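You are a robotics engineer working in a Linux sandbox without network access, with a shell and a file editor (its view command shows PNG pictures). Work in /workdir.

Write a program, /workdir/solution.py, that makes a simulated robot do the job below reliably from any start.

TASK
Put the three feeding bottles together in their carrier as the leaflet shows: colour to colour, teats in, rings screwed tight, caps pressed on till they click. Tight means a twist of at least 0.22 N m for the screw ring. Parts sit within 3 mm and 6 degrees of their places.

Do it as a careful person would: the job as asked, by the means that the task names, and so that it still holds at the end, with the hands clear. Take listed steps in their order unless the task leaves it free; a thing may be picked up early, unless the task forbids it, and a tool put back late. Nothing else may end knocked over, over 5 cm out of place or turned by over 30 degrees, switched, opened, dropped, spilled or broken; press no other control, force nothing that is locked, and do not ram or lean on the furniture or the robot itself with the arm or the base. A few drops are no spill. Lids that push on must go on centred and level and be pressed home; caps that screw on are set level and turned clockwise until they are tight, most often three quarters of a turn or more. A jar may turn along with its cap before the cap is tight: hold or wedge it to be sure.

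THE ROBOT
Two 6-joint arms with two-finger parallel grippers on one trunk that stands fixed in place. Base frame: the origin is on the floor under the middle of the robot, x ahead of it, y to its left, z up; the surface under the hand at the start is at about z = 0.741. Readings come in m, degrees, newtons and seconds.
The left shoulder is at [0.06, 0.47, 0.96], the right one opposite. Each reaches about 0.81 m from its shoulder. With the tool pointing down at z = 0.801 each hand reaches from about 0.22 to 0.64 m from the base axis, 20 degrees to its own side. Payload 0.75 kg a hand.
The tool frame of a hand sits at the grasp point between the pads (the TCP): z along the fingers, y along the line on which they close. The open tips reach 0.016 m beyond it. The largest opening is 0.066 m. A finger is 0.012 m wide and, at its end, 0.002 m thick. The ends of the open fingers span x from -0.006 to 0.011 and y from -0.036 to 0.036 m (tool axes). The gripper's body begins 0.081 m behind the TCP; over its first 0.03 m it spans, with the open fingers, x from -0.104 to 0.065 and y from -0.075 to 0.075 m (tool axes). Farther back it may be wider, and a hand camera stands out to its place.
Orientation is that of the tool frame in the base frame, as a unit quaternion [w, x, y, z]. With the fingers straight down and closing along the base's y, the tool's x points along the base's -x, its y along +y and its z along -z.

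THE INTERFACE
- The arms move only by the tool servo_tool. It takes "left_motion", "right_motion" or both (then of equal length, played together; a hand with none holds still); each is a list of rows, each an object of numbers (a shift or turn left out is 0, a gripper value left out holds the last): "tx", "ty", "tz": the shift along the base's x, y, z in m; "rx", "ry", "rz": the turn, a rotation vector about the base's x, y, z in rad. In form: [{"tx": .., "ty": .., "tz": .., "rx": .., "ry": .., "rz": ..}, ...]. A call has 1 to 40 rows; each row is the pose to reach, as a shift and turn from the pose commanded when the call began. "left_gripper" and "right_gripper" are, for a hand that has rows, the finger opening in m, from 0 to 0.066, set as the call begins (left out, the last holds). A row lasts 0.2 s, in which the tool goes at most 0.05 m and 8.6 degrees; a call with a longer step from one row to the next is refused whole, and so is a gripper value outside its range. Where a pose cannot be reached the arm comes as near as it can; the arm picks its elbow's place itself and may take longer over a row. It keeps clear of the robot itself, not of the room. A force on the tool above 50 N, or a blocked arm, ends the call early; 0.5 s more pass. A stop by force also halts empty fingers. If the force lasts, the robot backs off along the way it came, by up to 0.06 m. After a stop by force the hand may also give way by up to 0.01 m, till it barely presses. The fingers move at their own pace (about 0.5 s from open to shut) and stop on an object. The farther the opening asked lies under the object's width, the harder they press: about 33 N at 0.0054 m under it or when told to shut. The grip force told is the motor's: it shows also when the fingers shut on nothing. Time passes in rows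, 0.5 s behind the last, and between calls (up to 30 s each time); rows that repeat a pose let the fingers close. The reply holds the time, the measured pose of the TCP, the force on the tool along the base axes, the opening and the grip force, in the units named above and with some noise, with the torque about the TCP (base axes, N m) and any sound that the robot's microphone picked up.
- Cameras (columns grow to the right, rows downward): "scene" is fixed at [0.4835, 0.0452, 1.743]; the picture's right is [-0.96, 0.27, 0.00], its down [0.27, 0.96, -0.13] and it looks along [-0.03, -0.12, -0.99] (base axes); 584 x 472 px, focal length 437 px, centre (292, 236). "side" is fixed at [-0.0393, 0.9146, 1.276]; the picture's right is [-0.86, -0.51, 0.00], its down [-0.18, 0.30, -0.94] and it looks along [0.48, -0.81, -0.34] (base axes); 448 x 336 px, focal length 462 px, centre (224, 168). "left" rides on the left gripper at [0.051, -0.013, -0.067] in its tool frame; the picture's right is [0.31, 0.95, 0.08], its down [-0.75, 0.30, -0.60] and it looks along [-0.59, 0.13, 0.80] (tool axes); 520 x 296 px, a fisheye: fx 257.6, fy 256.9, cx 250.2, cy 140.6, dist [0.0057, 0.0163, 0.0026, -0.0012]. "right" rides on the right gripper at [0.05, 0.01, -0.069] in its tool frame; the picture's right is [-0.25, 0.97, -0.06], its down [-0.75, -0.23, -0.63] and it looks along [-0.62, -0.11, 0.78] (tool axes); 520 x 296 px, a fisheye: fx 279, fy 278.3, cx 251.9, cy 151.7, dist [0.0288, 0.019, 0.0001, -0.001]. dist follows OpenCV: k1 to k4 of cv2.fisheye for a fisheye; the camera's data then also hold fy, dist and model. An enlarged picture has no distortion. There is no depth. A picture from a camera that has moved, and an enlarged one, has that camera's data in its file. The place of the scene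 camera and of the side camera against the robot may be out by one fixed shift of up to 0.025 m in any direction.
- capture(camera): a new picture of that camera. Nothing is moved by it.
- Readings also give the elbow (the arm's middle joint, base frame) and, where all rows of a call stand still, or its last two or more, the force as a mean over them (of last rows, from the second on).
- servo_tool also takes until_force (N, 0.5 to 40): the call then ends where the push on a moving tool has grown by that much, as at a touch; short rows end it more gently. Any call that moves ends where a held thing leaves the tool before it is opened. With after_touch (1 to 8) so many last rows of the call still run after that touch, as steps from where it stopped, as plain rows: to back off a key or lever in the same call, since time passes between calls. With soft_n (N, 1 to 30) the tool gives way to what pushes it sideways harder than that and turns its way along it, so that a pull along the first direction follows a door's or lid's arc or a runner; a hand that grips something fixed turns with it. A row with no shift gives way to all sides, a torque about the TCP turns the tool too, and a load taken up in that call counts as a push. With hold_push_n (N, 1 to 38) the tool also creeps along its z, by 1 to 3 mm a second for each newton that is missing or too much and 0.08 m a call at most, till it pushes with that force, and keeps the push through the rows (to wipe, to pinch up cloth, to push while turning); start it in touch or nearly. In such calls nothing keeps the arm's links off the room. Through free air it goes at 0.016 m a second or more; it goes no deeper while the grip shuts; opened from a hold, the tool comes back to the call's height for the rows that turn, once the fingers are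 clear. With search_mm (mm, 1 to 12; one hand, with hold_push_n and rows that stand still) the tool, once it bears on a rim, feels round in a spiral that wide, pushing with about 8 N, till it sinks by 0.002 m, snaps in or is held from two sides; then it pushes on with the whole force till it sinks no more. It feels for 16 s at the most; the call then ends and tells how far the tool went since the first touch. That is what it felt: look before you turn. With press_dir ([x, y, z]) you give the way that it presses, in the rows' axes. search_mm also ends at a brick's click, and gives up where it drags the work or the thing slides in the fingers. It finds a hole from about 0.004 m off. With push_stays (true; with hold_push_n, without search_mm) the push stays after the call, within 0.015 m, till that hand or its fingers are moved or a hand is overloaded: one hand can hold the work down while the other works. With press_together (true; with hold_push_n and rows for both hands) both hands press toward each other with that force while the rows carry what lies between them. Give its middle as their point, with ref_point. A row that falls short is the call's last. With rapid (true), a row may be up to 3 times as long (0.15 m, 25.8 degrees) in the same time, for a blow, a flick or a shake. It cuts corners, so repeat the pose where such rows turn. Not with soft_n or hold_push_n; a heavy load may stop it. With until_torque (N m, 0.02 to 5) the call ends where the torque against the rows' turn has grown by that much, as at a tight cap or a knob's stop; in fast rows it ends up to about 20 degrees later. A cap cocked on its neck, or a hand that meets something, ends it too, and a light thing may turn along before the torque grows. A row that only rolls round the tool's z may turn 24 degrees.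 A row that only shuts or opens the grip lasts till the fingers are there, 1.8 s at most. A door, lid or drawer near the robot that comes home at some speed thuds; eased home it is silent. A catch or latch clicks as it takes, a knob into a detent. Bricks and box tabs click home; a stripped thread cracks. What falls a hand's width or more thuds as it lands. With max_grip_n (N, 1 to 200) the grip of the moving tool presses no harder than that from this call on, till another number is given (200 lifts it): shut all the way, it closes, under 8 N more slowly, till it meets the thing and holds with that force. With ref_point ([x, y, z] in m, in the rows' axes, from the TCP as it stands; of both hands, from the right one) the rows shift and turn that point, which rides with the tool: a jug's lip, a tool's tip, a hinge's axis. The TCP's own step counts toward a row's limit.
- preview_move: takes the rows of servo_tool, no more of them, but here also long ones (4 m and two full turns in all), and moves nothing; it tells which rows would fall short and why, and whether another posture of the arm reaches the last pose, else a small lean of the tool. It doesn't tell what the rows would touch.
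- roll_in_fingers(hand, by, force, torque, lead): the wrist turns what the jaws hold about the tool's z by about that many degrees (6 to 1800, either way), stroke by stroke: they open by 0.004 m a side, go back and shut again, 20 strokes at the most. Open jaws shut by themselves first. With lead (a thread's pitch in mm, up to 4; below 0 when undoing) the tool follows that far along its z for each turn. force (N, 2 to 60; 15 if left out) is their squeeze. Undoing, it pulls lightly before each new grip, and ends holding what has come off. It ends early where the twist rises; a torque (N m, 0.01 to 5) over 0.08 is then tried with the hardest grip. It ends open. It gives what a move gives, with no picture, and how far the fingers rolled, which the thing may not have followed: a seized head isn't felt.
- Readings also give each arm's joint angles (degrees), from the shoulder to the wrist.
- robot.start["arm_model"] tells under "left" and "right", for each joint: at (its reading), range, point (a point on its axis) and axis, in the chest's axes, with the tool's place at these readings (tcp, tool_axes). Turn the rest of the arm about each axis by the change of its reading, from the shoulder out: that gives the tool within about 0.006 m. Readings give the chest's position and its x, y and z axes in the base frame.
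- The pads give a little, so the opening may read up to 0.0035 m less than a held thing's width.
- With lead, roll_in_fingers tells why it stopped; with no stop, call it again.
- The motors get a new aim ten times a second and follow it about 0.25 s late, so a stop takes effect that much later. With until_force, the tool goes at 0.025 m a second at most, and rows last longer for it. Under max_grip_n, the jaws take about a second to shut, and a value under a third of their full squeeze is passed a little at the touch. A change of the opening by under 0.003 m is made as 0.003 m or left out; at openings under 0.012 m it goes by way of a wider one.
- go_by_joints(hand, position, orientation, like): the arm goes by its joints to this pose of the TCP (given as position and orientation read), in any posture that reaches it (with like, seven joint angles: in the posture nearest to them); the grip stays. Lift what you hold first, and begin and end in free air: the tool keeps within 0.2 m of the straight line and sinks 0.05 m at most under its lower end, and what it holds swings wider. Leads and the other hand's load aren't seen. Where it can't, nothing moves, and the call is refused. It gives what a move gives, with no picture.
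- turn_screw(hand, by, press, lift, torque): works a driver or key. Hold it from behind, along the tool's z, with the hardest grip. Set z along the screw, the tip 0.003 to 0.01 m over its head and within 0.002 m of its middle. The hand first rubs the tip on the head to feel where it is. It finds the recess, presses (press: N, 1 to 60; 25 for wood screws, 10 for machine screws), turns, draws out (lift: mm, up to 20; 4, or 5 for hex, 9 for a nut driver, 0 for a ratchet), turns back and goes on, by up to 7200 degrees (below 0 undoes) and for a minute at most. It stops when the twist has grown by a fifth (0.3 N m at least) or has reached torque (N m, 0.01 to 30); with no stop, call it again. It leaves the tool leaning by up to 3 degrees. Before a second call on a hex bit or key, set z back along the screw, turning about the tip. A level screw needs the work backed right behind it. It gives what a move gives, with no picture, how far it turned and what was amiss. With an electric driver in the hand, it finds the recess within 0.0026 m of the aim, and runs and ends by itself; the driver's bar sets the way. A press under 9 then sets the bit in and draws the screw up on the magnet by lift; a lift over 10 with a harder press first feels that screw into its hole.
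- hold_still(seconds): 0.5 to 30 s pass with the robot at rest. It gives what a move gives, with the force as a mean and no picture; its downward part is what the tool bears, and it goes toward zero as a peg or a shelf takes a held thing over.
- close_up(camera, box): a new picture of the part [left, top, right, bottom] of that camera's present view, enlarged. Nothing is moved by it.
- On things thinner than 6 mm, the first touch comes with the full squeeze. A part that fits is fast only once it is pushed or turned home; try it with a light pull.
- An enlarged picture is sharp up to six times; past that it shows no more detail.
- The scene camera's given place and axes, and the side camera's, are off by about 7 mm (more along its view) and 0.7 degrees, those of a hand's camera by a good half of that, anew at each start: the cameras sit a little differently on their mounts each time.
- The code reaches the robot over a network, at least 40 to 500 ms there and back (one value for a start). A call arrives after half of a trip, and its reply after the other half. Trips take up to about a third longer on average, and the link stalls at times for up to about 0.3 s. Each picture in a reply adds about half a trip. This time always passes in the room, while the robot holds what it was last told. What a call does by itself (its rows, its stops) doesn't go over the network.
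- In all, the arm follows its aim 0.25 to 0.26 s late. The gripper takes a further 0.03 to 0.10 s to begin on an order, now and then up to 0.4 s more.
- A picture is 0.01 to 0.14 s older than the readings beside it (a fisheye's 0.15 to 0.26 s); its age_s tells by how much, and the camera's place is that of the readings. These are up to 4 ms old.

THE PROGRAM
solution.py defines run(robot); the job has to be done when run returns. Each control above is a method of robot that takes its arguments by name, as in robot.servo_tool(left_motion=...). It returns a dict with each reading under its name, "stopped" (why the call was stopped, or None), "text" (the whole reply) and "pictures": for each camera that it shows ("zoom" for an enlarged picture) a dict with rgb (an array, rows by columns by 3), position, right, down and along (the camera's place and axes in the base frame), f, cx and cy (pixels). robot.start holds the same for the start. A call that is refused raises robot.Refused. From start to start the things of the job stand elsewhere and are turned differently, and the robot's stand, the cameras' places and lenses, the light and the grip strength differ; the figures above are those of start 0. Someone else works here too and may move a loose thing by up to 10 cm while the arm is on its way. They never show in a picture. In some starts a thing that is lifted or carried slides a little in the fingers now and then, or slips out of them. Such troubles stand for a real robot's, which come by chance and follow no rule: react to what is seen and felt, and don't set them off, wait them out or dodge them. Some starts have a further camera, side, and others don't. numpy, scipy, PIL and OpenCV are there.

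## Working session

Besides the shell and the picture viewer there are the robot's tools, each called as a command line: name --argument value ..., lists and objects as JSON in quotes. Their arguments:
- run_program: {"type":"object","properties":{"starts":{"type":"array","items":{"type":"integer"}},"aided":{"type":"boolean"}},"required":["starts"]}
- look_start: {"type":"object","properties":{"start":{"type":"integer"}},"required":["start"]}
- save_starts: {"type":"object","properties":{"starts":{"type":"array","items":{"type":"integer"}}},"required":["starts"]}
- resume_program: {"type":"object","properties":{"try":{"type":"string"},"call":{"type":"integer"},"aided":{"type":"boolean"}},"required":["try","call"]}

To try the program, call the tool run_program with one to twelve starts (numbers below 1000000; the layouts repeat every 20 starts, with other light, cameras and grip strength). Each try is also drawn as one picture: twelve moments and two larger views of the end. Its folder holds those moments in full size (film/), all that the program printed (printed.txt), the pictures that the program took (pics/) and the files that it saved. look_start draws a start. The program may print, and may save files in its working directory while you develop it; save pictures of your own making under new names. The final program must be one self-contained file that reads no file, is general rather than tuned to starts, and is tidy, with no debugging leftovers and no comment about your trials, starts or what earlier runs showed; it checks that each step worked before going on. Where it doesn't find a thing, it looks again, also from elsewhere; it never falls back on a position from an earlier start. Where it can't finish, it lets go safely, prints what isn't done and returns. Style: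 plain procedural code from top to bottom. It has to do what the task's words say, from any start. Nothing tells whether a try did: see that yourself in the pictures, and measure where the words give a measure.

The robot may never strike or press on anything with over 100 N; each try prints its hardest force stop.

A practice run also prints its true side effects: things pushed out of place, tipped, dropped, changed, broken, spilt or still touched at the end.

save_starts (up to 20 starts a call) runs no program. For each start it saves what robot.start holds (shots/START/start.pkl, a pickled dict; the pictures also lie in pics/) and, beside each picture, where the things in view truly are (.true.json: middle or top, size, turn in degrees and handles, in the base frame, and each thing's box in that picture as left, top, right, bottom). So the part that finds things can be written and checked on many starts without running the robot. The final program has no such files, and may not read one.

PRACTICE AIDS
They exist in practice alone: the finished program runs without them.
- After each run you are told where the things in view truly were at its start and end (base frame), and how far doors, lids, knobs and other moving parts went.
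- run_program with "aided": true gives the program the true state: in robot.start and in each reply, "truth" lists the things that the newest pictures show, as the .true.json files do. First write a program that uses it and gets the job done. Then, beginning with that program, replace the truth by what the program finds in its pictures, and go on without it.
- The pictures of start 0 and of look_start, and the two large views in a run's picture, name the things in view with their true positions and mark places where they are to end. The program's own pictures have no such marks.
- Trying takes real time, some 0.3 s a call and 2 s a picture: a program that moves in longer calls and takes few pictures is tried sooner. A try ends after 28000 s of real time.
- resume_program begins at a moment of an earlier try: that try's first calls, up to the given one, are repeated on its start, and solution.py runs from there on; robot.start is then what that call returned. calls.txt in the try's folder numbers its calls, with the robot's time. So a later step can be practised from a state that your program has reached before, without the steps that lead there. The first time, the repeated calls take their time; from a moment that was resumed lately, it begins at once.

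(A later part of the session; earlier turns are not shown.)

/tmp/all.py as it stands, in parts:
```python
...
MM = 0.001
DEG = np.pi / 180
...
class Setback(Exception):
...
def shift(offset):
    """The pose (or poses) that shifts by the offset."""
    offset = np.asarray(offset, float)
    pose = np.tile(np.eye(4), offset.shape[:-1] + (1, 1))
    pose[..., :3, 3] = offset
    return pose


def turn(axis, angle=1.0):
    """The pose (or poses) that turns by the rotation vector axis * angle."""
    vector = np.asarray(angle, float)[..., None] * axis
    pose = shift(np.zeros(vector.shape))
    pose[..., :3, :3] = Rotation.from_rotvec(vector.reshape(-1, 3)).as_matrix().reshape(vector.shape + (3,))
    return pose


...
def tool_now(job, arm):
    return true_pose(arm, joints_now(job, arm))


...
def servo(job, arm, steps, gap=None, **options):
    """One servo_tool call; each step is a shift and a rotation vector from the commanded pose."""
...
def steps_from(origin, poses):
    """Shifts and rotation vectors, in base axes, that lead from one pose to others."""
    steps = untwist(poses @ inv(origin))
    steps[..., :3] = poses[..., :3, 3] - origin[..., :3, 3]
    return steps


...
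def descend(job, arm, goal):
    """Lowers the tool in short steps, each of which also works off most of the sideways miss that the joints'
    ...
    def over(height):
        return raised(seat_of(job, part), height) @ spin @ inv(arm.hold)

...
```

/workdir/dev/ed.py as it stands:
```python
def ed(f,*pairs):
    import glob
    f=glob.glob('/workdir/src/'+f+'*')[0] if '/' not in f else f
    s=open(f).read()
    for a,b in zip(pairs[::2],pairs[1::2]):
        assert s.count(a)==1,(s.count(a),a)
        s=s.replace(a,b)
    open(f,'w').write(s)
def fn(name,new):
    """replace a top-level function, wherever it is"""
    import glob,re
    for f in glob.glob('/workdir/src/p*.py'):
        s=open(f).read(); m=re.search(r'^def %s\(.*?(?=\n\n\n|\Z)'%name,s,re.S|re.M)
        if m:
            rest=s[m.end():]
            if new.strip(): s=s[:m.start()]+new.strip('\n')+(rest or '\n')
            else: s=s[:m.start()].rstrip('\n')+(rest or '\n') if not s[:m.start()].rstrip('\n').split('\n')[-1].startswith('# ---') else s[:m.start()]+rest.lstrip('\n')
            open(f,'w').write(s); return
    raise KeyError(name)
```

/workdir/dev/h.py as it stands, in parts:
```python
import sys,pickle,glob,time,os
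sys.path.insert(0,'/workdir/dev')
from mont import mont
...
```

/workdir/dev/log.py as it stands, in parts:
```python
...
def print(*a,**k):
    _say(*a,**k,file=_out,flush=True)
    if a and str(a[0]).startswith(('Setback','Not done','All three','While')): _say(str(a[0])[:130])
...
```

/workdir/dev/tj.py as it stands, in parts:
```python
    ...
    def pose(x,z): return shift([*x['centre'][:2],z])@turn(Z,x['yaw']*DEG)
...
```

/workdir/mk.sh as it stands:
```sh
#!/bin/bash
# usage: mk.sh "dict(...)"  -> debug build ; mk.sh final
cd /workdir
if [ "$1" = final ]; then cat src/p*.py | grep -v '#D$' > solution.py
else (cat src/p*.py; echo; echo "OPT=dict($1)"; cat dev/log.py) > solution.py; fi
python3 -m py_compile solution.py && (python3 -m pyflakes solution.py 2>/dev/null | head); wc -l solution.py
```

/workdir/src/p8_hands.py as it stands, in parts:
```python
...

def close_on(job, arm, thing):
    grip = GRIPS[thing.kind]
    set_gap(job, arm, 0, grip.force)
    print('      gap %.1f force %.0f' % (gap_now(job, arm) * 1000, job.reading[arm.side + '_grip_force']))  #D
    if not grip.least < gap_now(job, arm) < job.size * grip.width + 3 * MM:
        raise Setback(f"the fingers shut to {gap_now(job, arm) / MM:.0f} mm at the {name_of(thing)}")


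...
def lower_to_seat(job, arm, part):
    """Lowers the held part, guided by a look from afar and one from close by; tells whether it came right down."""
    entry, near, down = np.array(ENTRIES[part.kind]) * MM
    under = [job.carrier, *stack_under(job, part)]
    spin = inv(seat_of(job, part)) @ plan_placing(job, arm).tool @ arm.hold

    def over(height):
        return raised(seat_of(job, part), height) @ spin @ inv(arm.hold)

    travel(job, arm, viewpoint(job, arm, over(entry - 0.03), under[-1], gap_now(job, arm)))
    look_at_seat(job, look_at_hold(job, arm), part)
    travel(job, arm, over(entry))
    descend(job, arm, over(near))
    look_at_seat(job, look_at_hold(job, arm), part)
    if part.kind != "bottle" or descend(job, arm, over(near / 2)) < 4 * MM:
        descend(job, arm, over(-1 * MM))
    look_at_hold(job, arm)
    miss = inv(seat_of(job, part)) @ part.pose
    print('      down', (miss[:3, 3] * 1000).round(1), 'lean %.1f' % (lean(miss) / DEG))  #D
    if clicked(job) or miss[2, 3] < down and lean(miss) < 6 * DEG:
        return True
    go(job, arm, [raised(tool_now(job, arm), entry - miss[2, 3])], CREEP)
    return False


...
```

```bash
cd /workdir; cut -c1-420 $(ls -d runs/* | tail -1)/out.txt | grep -v '^ ('
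```

```text
   grasp left cost 0.12 tilt 16 strain 0.00 crowd 0.00 site 57 [ -28.   31.   93.  -19.   48. -118.]
    #152 fit bottle sup 0.80 share 0.62 d[-0.2  0.4  0.   0.   0.  -0. ] E[-0.7  0.7  0.1] tilt 0/0 yaw -0
      [154]  off[ 1.1 -0.8  0.5 -0.1 -0.  -0.1] F[-4.  2.  1.] T-0.03 g66.0
      gap 50.6 force 33
    #157 fit held bottle sup 0.75 share 0.67 d[-1.1  0.2  0.  -0.1  0.1 -0. ] E[-0.2  0.8  0.1] tilt 0/0 yaw -0
   place cost 1.07 [ -64.   44.   69.   -8.   54. -161.]
   place cost 1.07 [ -64.   44.   69.   -8.   54. -161.]
    #162 fit held bottle sup 0.76 share 0.67 d[ 0.1  0.   0.   0.  -0.1  0. ] E[-0.6 -0.3  1. ] tilt 0/0 yaw -0
    #162 fit carrier+ sup 0.75 share 0.33 d[-0.   0.   0.   0.   0.   0.3] E[-0.2 -0.4 -0.2] tilt 0/0 yaw -0
wriggle (-1, 0, 0)
   plain [-0.1 -0.4 23.6 -0.5 -0.2 -0.2] [-0.6, 3.5, 15.5] 390.1
   wriggle [-0.6  1.5 12.2  0.   0.1 -0.4] [-0.9, 0.5, 0.2] 394.2
wriggle (2, 0, 0)
   plain [ 0.2  0.9 18.   0.4  0.3 -0.3] [-2.3, 5.5, 0.2] 401.0
wriggle (0, 2, 0)
   plain [ 0.2  1.7 18.7 -0.5 -0.1  0.2] [0.6, -1.7, 2.5] 408.5
wriggle (0, -2, 0)
   plain [ 0.6 -2.3 26.5  0.  -0.2 -0. ] [0.0, 2.1, 14.1] 414.9
   wriggle [ 1.  -1.9 26.2  0.1 -0.4 -0.4] [-2.2, 6.8, 12.3] 419.0
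   wriggle [-1.   0.7 13.3  0.9  0.  -0.1] [1.7, -3.7, 0.8] 423.1
wriggle (-3, 0, 0)
   plain [-1.7  0.6 19.1 -0.2 -0.  -0.3] [-0.2, 0.8, 2.1] 431.1
wriggle (0, 0, 3)
   plain [ 0.1 -0.  24.6 -0.3 -0.2  2.6] [-3.4, 8.3, 12.8] 438.5
   wriggle [-0.7  1.  14.8  0.2 -0.2  2.5] [-2.6, 6.3, 0.2] 442.6
wriggle (-1, 1, -3)
   plain [-0.7  1.  19.  -0.3 -0.1 -3.1] [0.1, -1.3, 2.9] 450.5
roll (-1, 0, 0)
   plain [-0.1 -0.4 24.  -0.1 -0.4 -0. ] [-0.7, 4.7, 14.5] 458.2
   roll [-1.2  1.5 15.   0.2 -0.4 -0.1] [-3.1, 7.5, 0.0] 462.4
roll (2, 0, 0)
   plain [ 1.1 -1.6 25.8 -0.6  0.1  0.2] [-2.1, 4.2, 12.1] 470.2
   roll [ 0.7 -1.5 25.2 -0.8  0.3 -0.3] [-3.0, 4.7, 10.0] 474.4
   roll [-0.3 -0.3 18.8 -0.3  0.2 -0.7] [-0.7, 0.4, 1.3] 478.8
roll (0, 2, 0)
   plain [-1.3  1.1 18.2 -0.2 -0.5 -0. ] [-0.5, -0.9, 1.8] 486.5
roll (0, -2, 0)
   plain [-1.2 -2.8 26.  -0.   0.2 -0.1] [-1.7, 3.8, 14.8] 494.2
   roll [-0.3 -2.3 25.7 -0.4  0.3 -0.6] [-4.4, 8.8, 8.2] 498.3
   roll [-0.4 -1.9 25.  -0.2  0.4 -0.3] [-5.2, 9.7, 10.7] 502.5
roll (-3, 0, 0)
   plain [-1.6  0.6 18.8 -0.3 -0.1 -0.1] [1.5, -0.2, 2.0] 510.1
roll (0, 0, 3)
   plain [-0.2 -1.3 24.4 -0.4 -0.3  2.3] [-1.2, 2.6, 14.9] 517.8
   roll [-0.8  0.1 15.6 -0.1 -0.4  2.1] [-0.1, -1.7, 1.6] 521.9
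roll (-1, 1, -3)
   plain [-0.6  0.3 19.  -0.2  0.2 -2.9] [0.9, -1.6, 2.5] 530.1
search (-1, 0, 0)
   plain [-1.1  0.6 17.7  0.1 -0.4  0.3] [0.7, -1.0, 1.8] 537.8
search (2, 0, 0)
   plain [ 0.2 -1.2 25.3 -0.1  0.3 -0.3] [-1.2, 3.8, 9.7] 544.2
      [250] stopped: stopped in row 2 (left hand): it sank and bears again, or is held from two sides; the commanded pose is now the measured one; heard: None
   search [-0.6 -0.5  0.6 -0.9  0.5 -0.4] [-1.3, 3.2, 5.1] 550.4
[-0.012, -0.5791, 1.236] | left joints allow a turn about the tool's z of: [330.0, -10.0] | the left tool went since the first touch: [-0.001, 0.0015, -0.0247] | chest position: [-0.0002, 0.0003, 0.9599] | chest axes: [[1.0, 0.0, 0.0001], [0.0, 1.0, -0.0001], [-0.0001, 0.0001, 1.0]] | stopped in row 2 (left hand): it sank and bears again, or is held from two sides; the commanded pose is now the measured one
search (0, 2, 0)
   plain [-0.6  0.7 19.3 -0.6  0.  -0.2] [0.0, -2.6, 2.2] 559.2
search (0, -2, 0)
   plain [-0.1 -1.1 25.2  0.3 -0.1  0.5] [-3.1, 7.6, 10.7] 567.0
      [261] stopped: stopped in row 2 (left hand): it sank and bears again, or is held from two sides; the commanded pose is now the measured one; heard: None
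   search [-1.5 -1.2  0.8 -2.  -0.8  0.5] [0.4, -1.6, 5.6] 573.7
-0.012, -0.5791, 1.236] | left joints allow a turn about the tool's z of: [330.0, -10.0] | the left tool went since the first touch: [-0.0025, 0.0024, -0.0245] | chest position: [-0.0002, 0.0002, 0.9599] | chest axes: [[1.0, 0.0, 0.0001], [0.0, 1.0, -0.0001], [-0.0001, 0.0001, 1.0]] | stopped in row 2 (left hand): it sank and bears again, or is held from two sides; the commanded pose is now the measured one
search (-3, 0, 0)
   plain [-1.4  0.5 19.1 -0.4  0.1  0.1] [1.6, -1.0, 2.4] 582.4
search (0, 0, 3)
   plain [-0.5 -1.1 24.6 -0.4 -0.   2.8] [-1.9, 4.2, 14.4] 590.0
      [272] stopped: stopped in row 2 (left hand): it sank and bears again, or is held from two sides; the commanded pose is now the measured one; heard: None
   search [-0.8 -1.2  0.5 -2.6 -0.6  2.5] [-1.9, 5.2, 1.5] 596.7
right_elbow: [-0.012, -0.5791, 1.236] | left joints allow a turn about the tool's z of: [340.0, -10.0] | the left tool went since the first touch: [-0.0013, 0.0022, -0.0242] | chest position: [-0.0001, 0.0002, 0.9599] | chest axes: [[1.0, 0.0, 0.0], [0.0, 1.0, 0.0], [0.0, 0.0, 1.0]] | stopped in row 2 (left hand): it sank and bears again, or is held from two sides; the commanded pose is now the measured one
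search (-1, 1, -3)
   plain [-1.3 -1.  19.5 -0.9 -0.1 -2.8] [0.9, -3.4, 3.8] 605.3
    #279 fit held bottle sup 0.73 share 0.64 d[-0.3 -0.   0.1 -0.  -1.6  0. ] E[-0.5 -0.6 -0.1] tilt 3/3 yaw -0
    #279 fit carrier+ sup 0.75 share 0.33 d[-2.1 -1.3  0.   0.   0.  -0.5] E[ 0.2 -0.5 -0.2] tilt 0/0 yaw 0
```

```bash
cd /workdir && cat > /tmp/e.py <<'EOF'
import sys; sys.path.insert(0,'/workdir/dev')
from ed import *
ed('p8','''def close_on(''','''def sink(job, arm, goal, enough):
    """Lowers the held part, and circles and twists it where it catches on a rim; tells whether it got low enough."""
    phases = np.linspace(0, 4 * np.pi, 17)[1:]
    circles = np.minimum(2 * np.sin(phases / 4), 1)[:, None] * turn(Z, phases)[:, :3, 0]
    left = descend(job, arm, goal)
    for size in (2, 4):
        if left > enough:
            tool, pivot = tool_now(job, arm), shift(arm.held.pose[:3, 3])
            twists = pivot @ turn(Z, size * DEG * np.sin(1.5 * phases)) @ inv(pivot)
            servo(job, arm, steps_from(tool, shift(size * MM * circles) @ twists @ tool))
            left = (tool_now(job, arm) - goal)[2, 3]
            print('      wriggled %.1f -> %.1f' % ((tool - goal)[2, 3] * 1000, left * 1000))  #D
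    return left <= enough


def close_on(''','''or descend(job, arm, over(near / 2)) < 4 * MM:
        descend(job, arm, over(-1 * MM))''','''or sink(job, arm, over(near / 2), 3 * MM):
        sink(job, arm, over(-1 * MM), down + 2 * MM)''')
EOF
python3 /tmp/e.py; ./mk.sh "setbacks=6"
```

```text
1858 solution.py
```

run_program --starts '[209,211,212,213,214,215,216,217,218,219,100,201]' --aided true

```text
start 209: the program ran to its end; ended at 1243 s after 680 calls; force stops 0; side effects: none; picture: runs/036_start209/film.png
truly, at the start (base frame, m): bottle carrier middle [0.561, 0.066, 0.761], turned -122.0 degrees; feeding bottle middle [0.522, 0.383, 0.795], turned 50.0 degrees; bottle teat middle [0.441, 0.291, 0.768], turned 110.0 degrees; feeding bottle middle [0.458, 0.351, 0.795], turned -151.0 degrees; bottle teat middle [0.533, 0.285, 0.768], turned -176.0 degrees; feeding bottle middle [0.604, 0.355, 0.795], turned -69.0 degrees; bottle teat middle [0.622, 0.281, 0.768], turned 147.0 degrees; screw ring middle [0.637, -0.084, 0.758], turned 5.0 degrees; teat cap middle [0.491, -0.263, 0.766], turned 98.0 degrees; screw ring middle [0.54, -0.143, 0.758], turned 124.0 degrees; teat cap middle [0.557, -0.22, 0.766], turned -86.0 degrees; screw ring middle [0.464, -0.168, 0.758], turned 75.0 degrees; teat cap middle [0.66, -0.182, 0.766], turned 163.0 degrees; ring drying tray middle [0.558, -0.172, 0.75], turned -76.0 degrees; bottle drying tray middle [0.53, 0.324, 0.75], turned -87.0 degrees
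truly, at the end (base frame, m): bottle carrier middle [0.284, -0.003, 0.761], turned -117.0 degrees; feeding bottle middle [0.318, 0.064, 0.798], turned -27.0 degrees; bottle teat middle [0.318, 0.065, 0.86], turned 68.0 degrees; feeding bottle middle [0.285, -0.003, 0.798], turned 61.0 degrees; bottle teat middle [0.284, -0.004, 0.86], turned 70.0 degrees; feeding bottle middle [0.25, -0.07, 0.798], turned -30.0 degrees; bottle teat middle [0.251, -0.071, 0.86], turned 80.0 degrees; screw ring middle [0.318, 0.064, 0.846], turned -126.0 degrees; teat cap middle [0.318, 0.064, 0.869], turned 141.0 degrees; screw ring middle [0.285, -0.003, 0.846], turned 95.0 degrees; teat cap middle [0.285, -0.003, 0.869], turned -71.0 degrees; screw ring middle [0.25, -0.07, 0.846], turned 20.0 degrees; teat cap middle [0.25, -0.07, 0.869], turned -163.0 degrees
Setback: the fingers shut to 0 mm at the carrier
Setback: the fingers shut to 0 mm at the pink ring
Setback: the blue teat isn't where it was
Setback: the pink cap sits askew
All three bottles are put together.
cpu 60 s, calls 681

start 211: the program ran to its end; ended at 1367 s after 737 calls; force stops 0; side effects: none; picture: runs/036_start211/film.png
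truly, at the start (base frame, m): bottle carrier middle [0.517, 0.031, 0.75], turned 100.0 degrees; feeding bottle middle [0.56, 0.354, 0.783], turned 167.0 degrees; bottle teat middle [0.459, 0.222, 0.756], turned -171.0 degrees; feeding bottle middle [0.419, 0.334, 0.783], turned 83.0 degrees; bottle teat middle [0.511, 0.271, 0.756], turned -32.0 degrees; feeding bottle middle [0.486, 0.338, 0.783], turned -16.0 degrees; bottle teat middle [0.609, 0.271, 0.756], turned 22.0 degrees; screw ring middle [0.504, -0.214, 0.746], turned 59.0 degrees; teat cap middle [0.656, -0.299, 0.754], turned 18.0 degrees; screw ring middle [0.653, -0.19, 0.746], turned -179.0 degrees; teat cap middle [0.499, -0.296, 0.754], turned 1.0 degrees; screw ring middle [0.564, -0.186, 0.746], turned -56.0 degrees; teat cap middle [0.568, -0.282, 0.754], turned -161.0 degrees; ring drying tray middle [0.589, -0.238, 0.738], turned -89.0 degrees
truly, at the end (base frame, m): bottle carrier middle [0.29, 0.016, 0.75], turned 72.0 degrees; feeding bottle middle [0.267, -0.056, 0.787], turned 70.0 degrees; bottle teat middle [0.267, -0.056, 0.849], turned 139.0 degrees; feeding bottle middle [0.29, 0.016, 0.787], turned -20.0 degrees; bottle teat middle [0.289, 0.016, 0.849], turned -83.0 degrees; feeding bottle middle [0.314, 0.088, 0.787], turned -110.0 degrees; bottle teat middle [0.314, 0.088, 0.849], turned -42.0 degrees; screw ring middle [0.267, -0.056, 0.835], turned -77.0 degrees; teat cap middle [0.267, -0.056, 0.858], turned 44.0 degrees; screw ring middle [0.29, 0.016, 0.835], turned 82.0 degrees; teat cap middle [0.29, 0.016, 0.858], turned 67.0 degrees; screw ring middle [0.314, 0.088, 0.835], turned 175.0 degrees; teat cap middle [0.314, 0.088, 0.858], turned -104.0 degrees;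 bottle drying tray middle [0.508, 0.303, 0.738], turned -73.0 degrees
Setback: the green ring doesn't go down to its place
All three bottles are put together.
cpu 56 s, calls 738

start 212: the program ran to its end; ended at 1307 s after 629 calls; force stops 0; side effects: none; picture: runs/036_start212/film.png
truly, at the start (base frame, m): bottle carrier middle [0.508, 0.025, 0.752], turned 175.0 degrees; feeding bottle middle [0.573, 0.355, 0.784], turned 158.0 degrees; bottle teat middle [0.422, 0.221, 0.759], turned -142.0 degrees; feeding bottle middle [0.411, 0.335, 0.784], turned -49.0 degrees; bottle teat middle [0.488, 0.22, 0.759], turned 114.0 degrees; feeding bottle middle [0.503, 0.335, 0.784], turned 144.0 degrees; bottle teat middle [0.585, 0.261, 0.759], turned -87.0 degrees; screw ring middle [0.464, -0.17, 0.749], turned 174.0 degrees; teat cap middle [0.538, -0.275, 0.757], turned -84.0 degrees; screw ring middle [0.547, -0.186, 0.749], turned -14.0 degrees; teat cap middle [0.642, -0.293, 0.757], turned -174.0 degrees; screw ring middle [0.639, -0.166, 0.749], turned -158.0 degrees; teat cap middle [0.482, -0.257, 0.757], turned -82.0 degrees; ring drying tray middle [0.557, -0.23, 0.741], turned -88.0 degrees; bottle drying tray middle [0.505, 0.281, 0.741], turned -85.0 degrees
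truly, at the end (base frame, m): bottle carrier middle [0.325, 0.018, 0.752], turned 129.0 degrees; feeding bottle middle [0.371, -0.039, 0.788], turned -144.0 degrees; bottle teat middle [0.372, -0.039, 0.848], turned -23.0 degrees; feeding bottle middle [0.325, 0.018, 0.788], turned -142.0 degrees; bottle teat middle [0.279, 0.076, 0.848], turned 82.0 degrees; feeding bottle middle [0.279, 0.075, 0.788], turned 127.0 degrees; screw ring middle [0.371, -0.039, 0.835], turned 101.0 degrees; teat cap middle [0.371, -0.039, 0.857], turned -30.0 degrees; screw ring middle [0.325, 0.018, 0.835], turned -71.0 degrees; teat cap middle [0.325, 0.018, 0.857], turned -119.0 degrees; screw ring middle [0.279, 0.075, 0.835], turned -174.0 degrees; teat cap middle [0.279, 0.075, 0.857], turned 31.0 degrees; bottle drying tray middle [0.505, 0.281, 0.741], turned -85.0 degrees
All three bottles are put together.
cpu 53 s, calls 630

start 213: the program ran to its end; ended at 1279 s after 646 calls; force stops 0; side effects: none; picture: runs/036_start213/film.png
truly, at the start (base frame, m): bottle carrier middle [0.529, 0.072, 0.769], turned 107.0 degrees; feeding bottle middle [0.439, 0.385, 0.805], turned 134.0 degrees; bottle teat middle [0.363, 0.254, 0.776], turned 144.0 degrees; feeding bottle middle [0.521, 0.399, 0.805], turned 154.0 degrees; bottle teat middle [0.445, 0.294, 0.776], turned -73.0 degrees; feeding bottle middle [0.364, 0.361, 0.805], turned -102.0 degrees; bottle teat middle [0.52, 0.286, 0.776], turned 1.0 degrees; screw ring middle [0.485, -0.186, 0.765], turned 178.0 degrees; teat cap middle [0.678, -0.232, 0.774], turned 177.0 degrees; screw ring middle [0.665, -0.162, 0.765], turned 78.0 degrees; teat cap middle [0.498, -0.275, 0.774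], turned -95.0 degrees; screw ring middle [0.576, -0.166, 0.765], turned -16.0 degrees; teat cap middle [0.599, -0.236, 0.774], turned 40.0 degrees; bottle drying tray middle [0.449, 0.324, 0.756], turned -79.0 degrees
truly, at the end (base frame, m): bottle carrier middle [0.303, 0.038, 0.769], turned 111.0 degrees; feeding bottle middle [0.333, -0.04, 0.81], turned 19.0 degrees; bottle teat middle [0.304, 0.038, 0.877], turned 115.0 degrees; feeding bottle middle [0.303, 0.038, 0.81], turned 111.0 degrees; bottle teat middle [0.274, 0.115, 0.877], turned -121.0 degrees; feeding bottle middle [0.274, 0.115, 0.81], turned -162.0 degrees; screw ring middle [0.333, -0.04, 0.862], turned -41.0 degrees; teat cap middle [0.333, -0.04, 0.887], turned -149.0 degrees; screw ring middle [0.303, 0.038, 0.862], turned -7.0 degrees; teat cap middle [0.303, 0.038, 0.887], turned -163.0 degrees; screw ring middle [0.274, 0.115, 0.862], turned -45.0 degrees; teat cap middle [0.274, 0.115, 0.887], turned 107.0 degrees; bottle drying tray middle [0.449, 0.324, 0.756], turned -79.0 degrees
All three bottles are put together.
cpu 54 s, calls 647

start 214: the program ran to its end; ended at 1021 s after 588 calls; force stops 0; side effects: none; picture: runs/036_start214/film.png
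truly, at the start (base frame, m): bottle carrier middle [0.517, -0.069, 0.765], turned 153.0 degrees; feeding bottle middle [0.562, 0.187, 0.798], turned -118.0 degrees; bottle teat middle [0.452, 0.136, 0.772], turned 121.0 degrees; feeding bottle middle [0.474, 0.205, 0.798], turned 42.0 degrees; bottle teat middle [0.519, 0.1, 0.772], turned -20.0 degrees; feeding bottle middle [0.647, 0.157, 0.798], turned 146.0 degrees; bottle teat middle [0.615, 0.098, 0.772], turned 129.0 degrees; screw ring middle [0.443, -0.305, 0.762], turned -111.0 degrees; teat cap middle [0.439, -0.378, 0.77], turned -164.0 degrees; screw ring middle [0.522, -0.29, 0.762], turned -51.0 degrees; teat cap middle [0.535, -0.391, 0.77], turned -161.0 degrees; screw ring middle [0.593, -0.31, 0.762], turned 49.0 degrees; teat cap middle [0.598, -0.399, 0.77], turned -159.0 degrees; bottle drying tray middle [0.552, 0.149, 0.754], turned -103.0 degrees; ring drying tray middle [0.521, -0.339, 0.754], turned -91.0 degrees
truly, at the end (base frame, m): bottle carrier middle [0.327, 0.015, 0.765], turned 120.0 degrees; feeding bottle middle [0.364, -0.05, 0.802], turned -152.0 degrees; bottle teat middle [0.364, -0.049, 0.863], turned -162.0 degrees; feeding bottle middle [0.327, 0.015, 0.802], turned 28.0 degrees; bottle teat middle [0.289, 0.081, 0.863], turned -54.0 degrees; feeding bottle middle [0.29, 0.081, 0.802], turned 27.0 degrees; bottle teat middle [0.327, 0.015, 0.863], turned 92.0 degrees; screw ring middle [0.364, -0.05, 0.85], turned -97.0 degrees; teat cap middle [0.364, -0.05, 0.873], turned -132.0 degrees; screw ring middle [0.327, 0.015, 0.85], turned -173.0 degrees; teat cap middle [0.327, 0.015, 0.873], turned -41.0 degrees; screw ring middle [0.29, 0.081, 0.85], turned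 -135.0 degrees; teat cap middle [0.29, 0.081, 0.873], turned -9.0 degrees; ring drying tray middle [0.52, -0.34, 0.754], turned -91.0 degrees
All three bottles are put together.
cpu 54 s, calls 589

start 215: the program crashed; ended at 247 s after 99 calls; force stops 0; side effects: none; picture: runs/036_start215/film.png
truly, at the start (base frame, m): bottle carrier middle [0.501, 0.082, 0.763], turned 80.0 degrees; feeding bottle middle [0.502, 0.387, 0.797], turned 164.0 degrees; bottle teat middle [0.412, 0.309, 0.77], turned -128.0 degrees; feeding bottle middle [0.404, 0.411, 0.797], turned -112.0 degrees; bottle teat middle [0.503, 0.284, 0.77], turned -97.0 degrees; feeding bottle middle [0.576, 0.387, 0.797], turned -121.0 degrees; bottle teat middle [0.559, 0.312, 0.77], turned 136.0 degrees; screw ring middle [0.672, -0.159, 0.76], turned 8.0 degrees; teat cap middle [0.495, -0.208, 0.768], turned -37.0 degrees; screw ring middle [0.529, -0.096, 0.76], turned 79.0 degrees; teat cap middle [0.587, -0.19, 0.768], turned 78.0 degrees; screw ring middle [0.616, -0.133, 0.76], turned -65.0 degrees; teat cap middle [0.671, -0.244, 0.768], turned -50.0 degrees; bottle drying tray middle [0.492, 0.349, 0.751], turned -86.0 degrees
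truly, at the end (base frame, m): bottle carrier middle [0.292, 0.009, 0.763], turned 98.0 degrees; feeding bottle middle [0.497, 0.358, 0.797], turned 164.0 degrees; bottle teat middle [0.412, 0.309, 0.77], turned -128.0 degrees; feeding bottle middle [0.404, 0.411, 0.797], turned -112.0 degrees; bottle teat middle [0.503, 0.284, 0.77], turned -97.0 degrees; feeding bottle middle [0.576, 0.387, 0.797], turned -121.0 degrees; bottle teat middle [0.559, 0.312, 0.77], turned 136.0 degrees; screw ring middle [0.672, -0.159, 0.76], turned 8.0 degrees; teat cap middle [0.495, -0.208, 0.768], turned -37.0 degrees; screw ring middle [0.529, -0.096, 0.76], turned 79.0 degrees; teat cap middle [0.587, -0.19, 0.768], turned 78.0 degrees; screw ring middle [0.616, -0.133, 0.76], turned -65.0 degrees; teat cap middle [0.671, -0.244, 0.768], turned -50.0 degrees; bottle drying tray middle [0.492, 0.349, 0.751], turned -86.0 degrees; leaflet middle [0.822, 0.101, 0.878], turned -79.0 degrees
ine 75, in <module>
  File "solution.py", line 1852, in run
    _run(proxy)
    ~~~~^^^^^^^
  File "solution.py", line 1761, in run
    work(job)
    ~~~~^^^^^
  File "solution.py", line 1726, in work
    fit_part(job, part)
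    ~~~~~~~~^^^^^^^^^^^
  File "solution.py", line 1699, in fit_part
    arm = fetch(job, part)
  File "solution.py", line 1496, in fetch
    arm = next((arm for arm in job.arms if arm.held), None) or pick_up(job, part)
                                                               ~~~~~~~^^^^^^^^^^^
  File "solution.py", line 1421, in pick_up
    arm = take_hold(job, part, seat_of(job, part))
  File "solution.py", line 1405, in take_hold
    look_at_loose(job, hand_view(job, arm), thing)
    ~~~~~~~~~~~~~^^^^^^^^^^^^^^^^^^^^^^^^^^^^^^^^^
  File "solution.py", line 1382, in look_at_loose
    settle_attitude(job, view, thing)
    ~~~~~~~~~~~~~~~^^^^^^^^^^^^^^^^^^
  File "solution.py", line 1373, in settle_attitude
    part.pose = shift((middle - middle_of(job, part)) * [1, 1, 0] + floor_at(job, middle) * Z) @ part.pose
                                                                    ~~~~~~~~^^^^^^^^^^^^^
  File "solution.py", line 668, in floor_at
    return TRAY_FLOOR * (distance_to_feet(job, job.trays, points) < 0)
                         ~~~~~~~~~~~~~~~~^^^^^^^^^^^^^^^^^^^^^^^^
  File "solution.py", line 663, in distance_to_feet
    return np.min([np.ones(points.shape[:-1]),
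           ~~~~~~^^^^^^^^^^^^^^^^^^^^^^^^^^^^^
                   *(distance_to_thing(job, thing, points * [1, 1, 0] + 6 * MM * Z) for thing in things)], axis=0)
                   ^^^^^^^^^^^^^^^^^^^^^^^^^^^^^^^^^^^^^^^^^^^^^^^^^^^^^^^^^^^^^^^^^^^^^^^^^^^^^^^^^^^^^^^^^^^^^^^
    return _wrapreduction(a, np.minimum, 'min', axis, None, out,
                          keepdims=keepdims, initial=initial, where=where)
    return ufunc.reduce(obj, axis, dtype, out, **passkwargs)
           ~~~~~~~~~~~~^^^^^^^^^^^^^^^^^^^^^^^^^^^^^^^^^^^^^
ValueError: setting an array element with a sequence. The requested array has an inhomogeneous shape after 1 dimensions. The detected shape was (3,) + inhomogeneous part.

start 216: the program ran to its end; ended at 1147 s after 674 calls; force stops 0; side effects: none; picture: runs/036_start216/film.png
truly, at the start (base frame, m): bottle carrier middle [0.536, 0.043, 0.757], turned 175.0 degrees; feeding bottle middle [0.416, 0.324, 0.792], turned 131.0 degrees; bottle teat middle [0.444, 0.2, 0.764], turned 161.0 degrees; feeding bottle middle [0.498, 0.305, 0.792], turned -16.0 degrees; bottle teat middle [0.522, 0.215, 0.764], turned 10.0 degrees; feeding bottle middle [0.598, 0.333, 0.792], turned 29.0 degrees; bottle teat middle [0.583, 0.238, 0.764], turned -36.0 degrees; screw ring middle [0.559, -0.161, 0.753], turned -72.0 degrees; teat cap middle [0.644, -0.285, 0.762], turned 23.0 degrees; screw ring middle [0.498, -0.185, 0.753], turned -161.0 degrees; teat cap middle [0.556, -0.29, 0.762], turned -29.0 degrees; screw ring middle [0.635, -0.194, 0.753], turned -122.0 degrees; teat cap middle [0.49, -0.27, 0.762], turned -90.0 degrees; bottle drying tray middle [0.515, 0.279, 0.744], turned -79.0 degrees
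truly, at the end (base frame, m): bottle carrier middle [0.317, 0.025, 0.757], turned 106.0 degrees; feeding bottle middle [0.338, -0.052, 0.797], turned 105.0 degrees; bottle teat middle [0.338, -0.052, 0.863], turned 131.0 degrees; feeding bottle middle [0.317, 0.025, 0.797], turned -76.0 degrees; bottle teat middle [0.295, 0.103, 0.863], turned -36.0 degrees; feeding bottle middle [0.295, 0.103, 0.797], turned -77.0 degrees; bottle teat middle [0.318, 0.025, 0.863], turned -79.0 degrees; screw ring middle [0.338, -0.052, 0.848], turned -41.0 degrees; teat cap middle [0.338, -0.052, 0.873], turned 51.0 degrees; screw ring middle [0.317, 0.025, 0.848], turned -130.0 degrees; teat cap middle [0.317, 0.025, 0.873], turned -59.0 degrees; screw ring middle [0.295, 0.103, 0.848], turned -42.0 degrees; teat cap middle [0.295, 0.103, 0.873], turned -178.0 degrees; bottle drying tray middle [0.514, 0.278, 0.744], turned -79.0 degrees
Setback: the blue bottle sits askew
Setback: the pink cap sits askew
All three bottles are put together.
cpu 60 s, calls 675

start 217: the program ran to its end; ended at 1195 s after 645 calls; force stops 0; side effects: none; picture: runs/036_start217/film.png
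truly, at the start (base frame, m): bottle carrier middle [0.562, -0.027, 0.767], turned 152.0 degrees; feeding bottle middle [0.615, 0.257, 0.801], turned 83.0 degrees; bottle teat middle [0.52, 0.192, 0.774], turned -128.0 degrees; feeding bottle middle [0.54, 0.261, 0.801], turned 24.0 degrees; bottle teat middle [0.585, 0.157, 0.774], turned 96.0 degrees; feeding bottle middle [0.706, 0.192, 0.801], turned -147.0 degrees; bottle teat middle [0.644, 0.122, 0.774], turned -67.0 degrees; screw ring middle [0.451, -0.268, 0.763], turned -154.0 degrees; teat cap middle [0.521, -0.347, 0.772], turned 157.0 degrees; screw ring middle [0.582, -0.258, 0.763], turned -36.0 degrees; teat cap middle [0.44, -0.381, 0.772], turned 71.0 degrees; screw ring middle [0.519, -0.261, 0.763], turned -44.0 degrees; teat cap middle [0.589, -0.359, 0.772], turned 160.0 degrees; ring drying tray middle [0.521, -0.308, 0.755], turned -87.0 degrees; hand towel middle [0.726, 0.807, 1.158], its own corners [[0.698, 0.642, 1.015], [0.766, 0.961, 1.015], [0.751, 0.973, 1.017], [0.691, 0.657, 1.017]], 9% lying open
truly, at the end (base frame, m): bottle carrier middle [0.345, 0.017, 0.767], turned 110.0 degrees; feeding bottle middle [0.372, -0.056, 0.806], turned 18.0 degrees; bottle teat middle [0.346, 0.017, 0.869], turned -168.0 degrees; feeding bottle middle [0.345, 0.017, 0.806], turned 17.0 degrees; bottle teat middle [0.319, 0.091, 0.869], turned 52.0 degrees; feeding bottle middle [0.32, 0.091, 0.806], turned 110.0 degrees; bottle teat middle [0.373, -0.057, 0.869], turned -100.0 degrees; screw ring middle [0.372, -0.056, 0.855], turned -88.0 degrees; teat cap middle [0.372, -0.056, 0.879], turned -165.0 degrees; screw ring middle [0.345, 0.017, 0.855], turned 58.0 degrees; teat cap middle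 [0.345, 0.017, 0.879], turned 138.0 degrees; screw ring middle [0.32, 0.091, 0.855], turned 9.0 degrees; teat cap middle [0.32, 0.091, 0.879], turned 155.0 degrees; ring drying tray middle [0.521, -0.308, 0.755], turned -87.0 degrees
Setback: the carrier isn't where it was
All three bottles are put together.
cpu 52 s, calls 646

start 218: the program ran to its end; ended at 1260 s after 663 calls; force stops 0; side effects: none; picture: runs/036_start218/film.png
truly, at the start (base frame, m): bottle carrier middle [0.544, 0.118, 0.764], turned -15.0 degrees; feeding bottle middle [0.513, 0.361, 0.799], turned 5.0 degrees; bottle teat middle [0.439, 0.272, 0.77], turned -173.0 degrees; feeding bottle middle [0.582, 0.388, 0.799], turned -94.0 degrees; bottle teat middle [0.524, 0.26, 0.77], turned -8.0 degrees; feeding bottle middle [0.427, 0.359, 0.799], turned 14.0 degrees; bottle teat middle [0.603, 0.318, 0.77], turned 11.0 degrees; screw ring middle [0.462, -0.148, 0.76], turned 174.0 degrees; teat cap middle [0.641, -0.205, 0.768], turned 75.0 degrees; screw ring middle [0.614, -0.109, 0.76], turned -37.0 degrees; teat cap middle [0.491, -0.254, 0.768], turned -156.0 degrees; screw ring middle [0.558, -0.14, 0.76], turned -102.0 degrees; teat cap middle [0.578, -0.234, 0.768], turned 45.0 degrees; bottle drying tray middle [0.528, 0.328, 0.751], turned -81.0 degrees; ring drying tray middle [0.561, -0.169, 0.751], turned -77.0 degrees
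truly, at the end (base frame, m): bottle carrier middle [0.312, 0.004, 0.764], turned -82.0 degrees; feeding bottle middle [0.302, 0.083, 0.803], turned -83.0 degrees; bottle teat middle [0.313, 0.003, 0.868], turned -2.0 degrees; feeding bottle middle [0.312, 0.003, 0.803], turned -172.0 degrees; bottle teat middle [0.302, 0.084, 0.868], turned -63.0 degrees; feeding bottle middle [0.323, -0.075, 0.803], turned 97.0 degrees; bottle teat middle [0.324, -0.075, 0.868], turned -63.0 degrees; screw ring middle [0.302, 0.083, 0.854], turned -61.0 degrees; teat cap middle [0.302, 0.083, 0.878], turned 97.0 degrees; screw ring middle [0.312, 0.003, 0.854], turned -153.0 degrees; teat cap middle [0.312, 0.003, 0.878], turned 169.0 degrees; screw ring middle [0.323, -0.075, 0.854], turned 171.0 degrees; teat cap middle [0.323, -0.075, 0.878], turned 126.0 degrees
Setback: the carrier isn't where it was
Setback: the pink ring isn't where it was
All three bottles are put together.
cpu 63 s, calls 664

start 219: the program crashed; ended at 836 s after 434 calls; force stops 0; side effects: none; picture: runs/036_start219/film.png
truly, at the start (base frame, m): bottle carrier middle [0.54, 0.027, 0.755], turned 18.0 degrees; feeding bottle middle [0.557, 0.288, 0.79], turned -21.0 degrees; bottle teat middle [0.456, 0.182, 0.762], turned 169.0 degrees; feeding bottle middle [0.631, 0.262, 0.79], turned -125.0 degrees; bottle teat middle [0.525, 0.195, 0.762], turned 65.0 degrees; feeding bottle middle [0.471, 0.307, 0.79], turned -45.0 degrees; bottle teat middle [0.633, 0.192, 0.762], turned -168.0 degrees; screw ring middle [0.434, -0.21, 0.751], turned 140.0 degrees; teat cap middle [0.493, -0.3, 0.759], turned 110.0 degrees; screw ring middle [0.502, -0.225, 0.751],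 turned 131.0 degrees; teat cap middle [0.612, -0.302, 0.759], turned 59.0 degrees; screw ring middle [0.593, -0.198, 0.751], turned 125.0 degrees; teat cap middle [0.409, -0.306, 0.759], turned 89.0 degrees; bottle drying tray middle [0.547, 0.233, 0.742], turned -96.0 degrees; ring drying tray middle [0.518, -0.26, 0.742], turned -98.0 degrees
truly, at the end (base frame, m): bottle carrier middle [0.317, -0.018, 0.755], turned 68.0 degrees; feeding bottle middle [0.287, -0.093, 0.794], turned -114.0 degrees; bottle teat middle [0.347, 0.058, 0.86], turned 149.0 degrees; feeding bottle middle [0.317, -0.018, 0.794], turned 155.0 degrees; bottle teat middle [0.287, -0.093, 0.86], turned 38.0 degrees; feeding bottle middle [0.346, 0.058, 0.794], turned -111.0 degrees; bottle teat middle [0.317, -0.018, 0.86], turned 136.0 degrees; screw ring middle [0.287, -0.093, 0.846], turned 146.0 degrees; teat cap middle [0.493, -0.3, 0.759], turned 110.0 degrees; screw ring middle [0.317, -0.018, 0.846], turned 120.0 degrees; teat cap middle [0.612, -0.302, 0.759], turned 59.0 degrees; screw ring middle [0.504, -0.058, 0.747], turned 113.0 degrees; teat cap middle [0.409, -0.306, 0.759], turned 89.0 degrees; ring drying tray middle [0.518, -0.26, 0.742], turned -98.0 degrees; leaflet middle [0.8, -0.038, 0.869], turned -89.0 degrees
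ine 75, in <module>
  File "solution.py", line 1852, in run
    _run(proxy)
    ~~~~^^^^^^^
  File "solution.py", line 1761, in run
    work(job)
    ~~~~^^^^^
  File "solution.py", line 1726, in work
    fit_part(job, part)
    ~~~~~~~~^^^^^^^^^^^
  File "solution.py", line 1699, in fit_part
    arm = fetch(job, part)
  File "solution.py", line 1496, in fetch
    arm = next((arm for arm in job.arms if arm.held), None) or pick_up(job, part)
                                                               ~~~~~~~^^^^^^^^^^^
  File "solution.py", line 1421, in pick_up
    arm = take_hold(job, part, seat_of(job, part))
  File "solution.py", line 1405, in take_hold
    look_at_loose(job, hand_view(job, arm), thing)
    ~~~~~~~~~~~~~^^^^^^^^^^^^^^^^^^^^^^^^^^^^^^^^^
  File "solution.py", line 1382, in look_at_loose
    settle_attitude(job, view, thing)
    ~~~~~~~~~~~~~~~^^^^^^^^^^^^^^^^^^
  File "solution.py", line 1373, in settle_attitude
    part.pose = shift((middle - middle_of(job, part)) * [1, 1, 0] + floor_at(job, middle) * Z) @ part.pose
                                                                    ~~~~~~~~^^^^^^^^^^^^^
  File "solution.py", line 668, in floor_at
    return TRAY_FLOOR * (distance_to_feet(job, job.trays, points) < 0)
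                         ~~~~~~~~~~~~~~~~^^^^^^^^^^^^^^^^^^^^^^^^
  File "solution.py", line 663, in distance_to_feet
    return np.min([np.ones(points.shape[:-1]),
           ~~~~~~^^^^^^^^^^^^^^^^^^^^^^^^^^^^^
                   *(distance_to_thing(job, thing, points * [1, 1, 0] + 6 * MM * Z) for thing in things)], axis=0)
                   ^^^^^^^^^^^^^^^^^^^^^^^^^^^^^^^^^^^^^^^^^^^^^^^^^^^^^^^^^^^^^^^^^^^^^^^^^^^^^^^^^^^^^^^^^^^^^^^
    return _wrapreduction(a, np.minimum, 'min', axis, None, out,
                          keepdims=keepdims, initial=initial, where=where)
    return ufunc.reduce(obj, axis, dtype, out, **passkwargs)
           ~~~~~~~~~~~~^^^^^^^^^^^^^^^^^^^^^^^^^^^^^^^^^^^^^
ValueError: setting an array element with a sequence. The requested array has an inhomogeneous shape after 1 dimensions. The detected shape was (3,) + inhomogeneous part.

start 100: the program ran to its end; ended at 1346 s after 637 calls; force stops 0; side effects: none; picture: runs/036_start100/film.png
truly, at the start (base frame, m): bottle carrier middle [0.491, -0.104, 0.758], turned 100.0 degrees; feeding bottle middle [0.442, 0.231, 0.791], turned -113.0 degrees; bottle teat middle [0.444, 0.133, 0.765], turned -44.0 degrees; feeding bottle middle [0.611, 0.226, 0.791], turned 16.0 degrees; bottle teat middle [0.539, 0.132, 0.765], turned -121.0 degrees; feeding bottle middle [0.531, 0.218, 0.791], turned -9.0 degrees; bottle teat middle [0.61, 0.152, 0.765], turned 26.0 degrees; screw ring middle [0.416, -0.263, 0.755], turned 132.0 degrees; teat cap middle [0.459, -0.381, 0.763], turned 7.0 degrees; screw ring middle [0.577, -0.342, 0.755], turned -103.0 degrees; teat cap middle [0.565, -0.402, 0.763], turned 146.0 degrees; screw ring middle [0.485, -0.295, 0.755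], turned 117.0 degrees; teat cap middle [0.391, -0.347, 0.763], turned 66.0 degrees; ring drying tray middle [0.488, -0.348, 0.747], turned -107.0 degrees; bottle drying tray middle [0.524, 0.169, 0.747], turned -87.0 degrees; leaflet middle [0.794, -0.117, 0.874], turned -92.0 degrees
truly, at the end (base frame, m): bottle carrier middle [0.303, 0.029, 0.758], turned 121.0 degrees; feeding bottle middle [0.342, -0.034, 0.795], turned -151.0 degrees; bottle teat middle [0.304, 0.029, 0.855], turned -58.0 degrees; feeding bottle middle [0.304, 0.03, 0.795], turned 119.0 degrees; bottle teat middle [0.342, -0.034, 0.855], turned -163.0 degrees; feeding bottle middle [0.265, 0.093, 0.795], turned -59.0 degrees; bottle teat middle [0.265, 0.094, 0.855], turned -5.0 degrees; screw ring middle [0.342, -0.034, 0.842], turned 80.0 degrees; teat cap middle [0.342, -0.034, 0.865], turned 57.0 degrees; screw ring middle [0.304, 0.03, 0.842], turned -23.0 degrees; teat cap middle [0.304, 0.03, 0.865], turned -107.0 degrees; screw ring middle [0.265, 0.093, 0.842], turned 94.0 degrees; teat cap middle [0.265, 0.093, 0.865], turned -73.0 degrees; ring drying tray middle [0.488, -0.348, 0.747], turned -107.0 degrees
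All three bottles are put together.
cpu 53 s, calls 638

start 201: the program ran to its end; ended at 1499 s after 700 calls; force stops 0; side effects: none; picture: runs/036_start201/film.png
truly, at the start (base frame, m): bottle carrier middle [0.569, -0.157, 0.766], turned -97.0 degrees; feeding bottle middle [0.625, 0.15, 0.8], turned 70.0 degrees; bottle teat middle [0.478, 0.07, 0.773], turned 131.0 degrees; feeding bottle middle [0.551, 0.192, 0.8], turned -163.0 degrees; bottle teat middle [0.529, 0.069, 0.773], turned 18.0 degrees; feeding bottle middle [0.463, 0.193, 0.8], turned -171.0 degrees; bottle teat middle [0.608, 0.068, 0.773], turned -70.0 degrees; screw ring middle [0.474, -0.374, 0.762], turned -138.0 degrees; teat cap middle [0.429, -0.445, 0.771], turned -156.0 degrees; screw ring middle [0.404, -0.344, 0.762], turned 164.0 degrees; teat cap middle [0.5, -0.492, 0.771], turned -81.0 degrees; screw ring middle [0.538, -0.403, 0.762], turned 31.0 degrees; teat cap middle [0.377, -0.413, 0.771], turned 74.0 degrees; ring drying tray middle [0.464, -0.423, 0.754], turned -115.0 degrees; hand towel middle [0.653, 0.727, 1.157], its own corners [[0.629, 0.561, 1.014], [0.689, 0.882, 1.015], [0.673, 0.894, 1.016], [0.622, 0.576, 1.016]], 9% lying open; leaflet middle [0.77, -0.224, 0.881], turned -97.0 degrees
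truly, at the end (base frame, m): bottle carrier middle [0.286, 0.0, 0.766], turned -88.0 degrees; feeding bottle middle [0.283, 0.077, 0.804], turned 0.0 degrees; bottle teat middle [0.283, 0.077, 0.867], turned 101.0 degrees; feeding bottle middle [0.286, 0.0, 0.804], turned 91.0 degrees; bottle teat middle [0.289, -0.077, 0.867], turned -13.0 degrees; feeding bottle middle [0.289, -0.077, 0.804], turned -178.0 degrees; bottle teat middle [0.286, 0.0, 0.867], turned -124.0 degrees; screw ring middle [0.283, 0.077, 0.854], turned 12.0 degrees; teat cap middle [0.283, 0.077, 0.877], turned 100.0 degrees; screw ring middle [0.286, 0.0, 0.854], turned 48.0 degrees; teat cap middle [0.286, 0.0, 0.877], turned -20.0 degrees; screw ring middle [0.289, -0.077, 0.854], turned -81.0 degrees; teat cap middle [0.437, -0.156, 0.767], turned -59.0 degrees; ring drying tray middle [0.464, -0.423, 0.754], turned -115.0 degrees
Setback: the green ring isn't where it was
Setback: the fingers don't get down round the green ring
Setback: the fingers don't get down round the green ring
Setback: the fingers don't get down round the green ring
Setback: the fingers don't get down round the green ring
Setback: the fingers don't get down round the green ring
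Not done: green ring, green cap
cpu 65 s, calls 701
```

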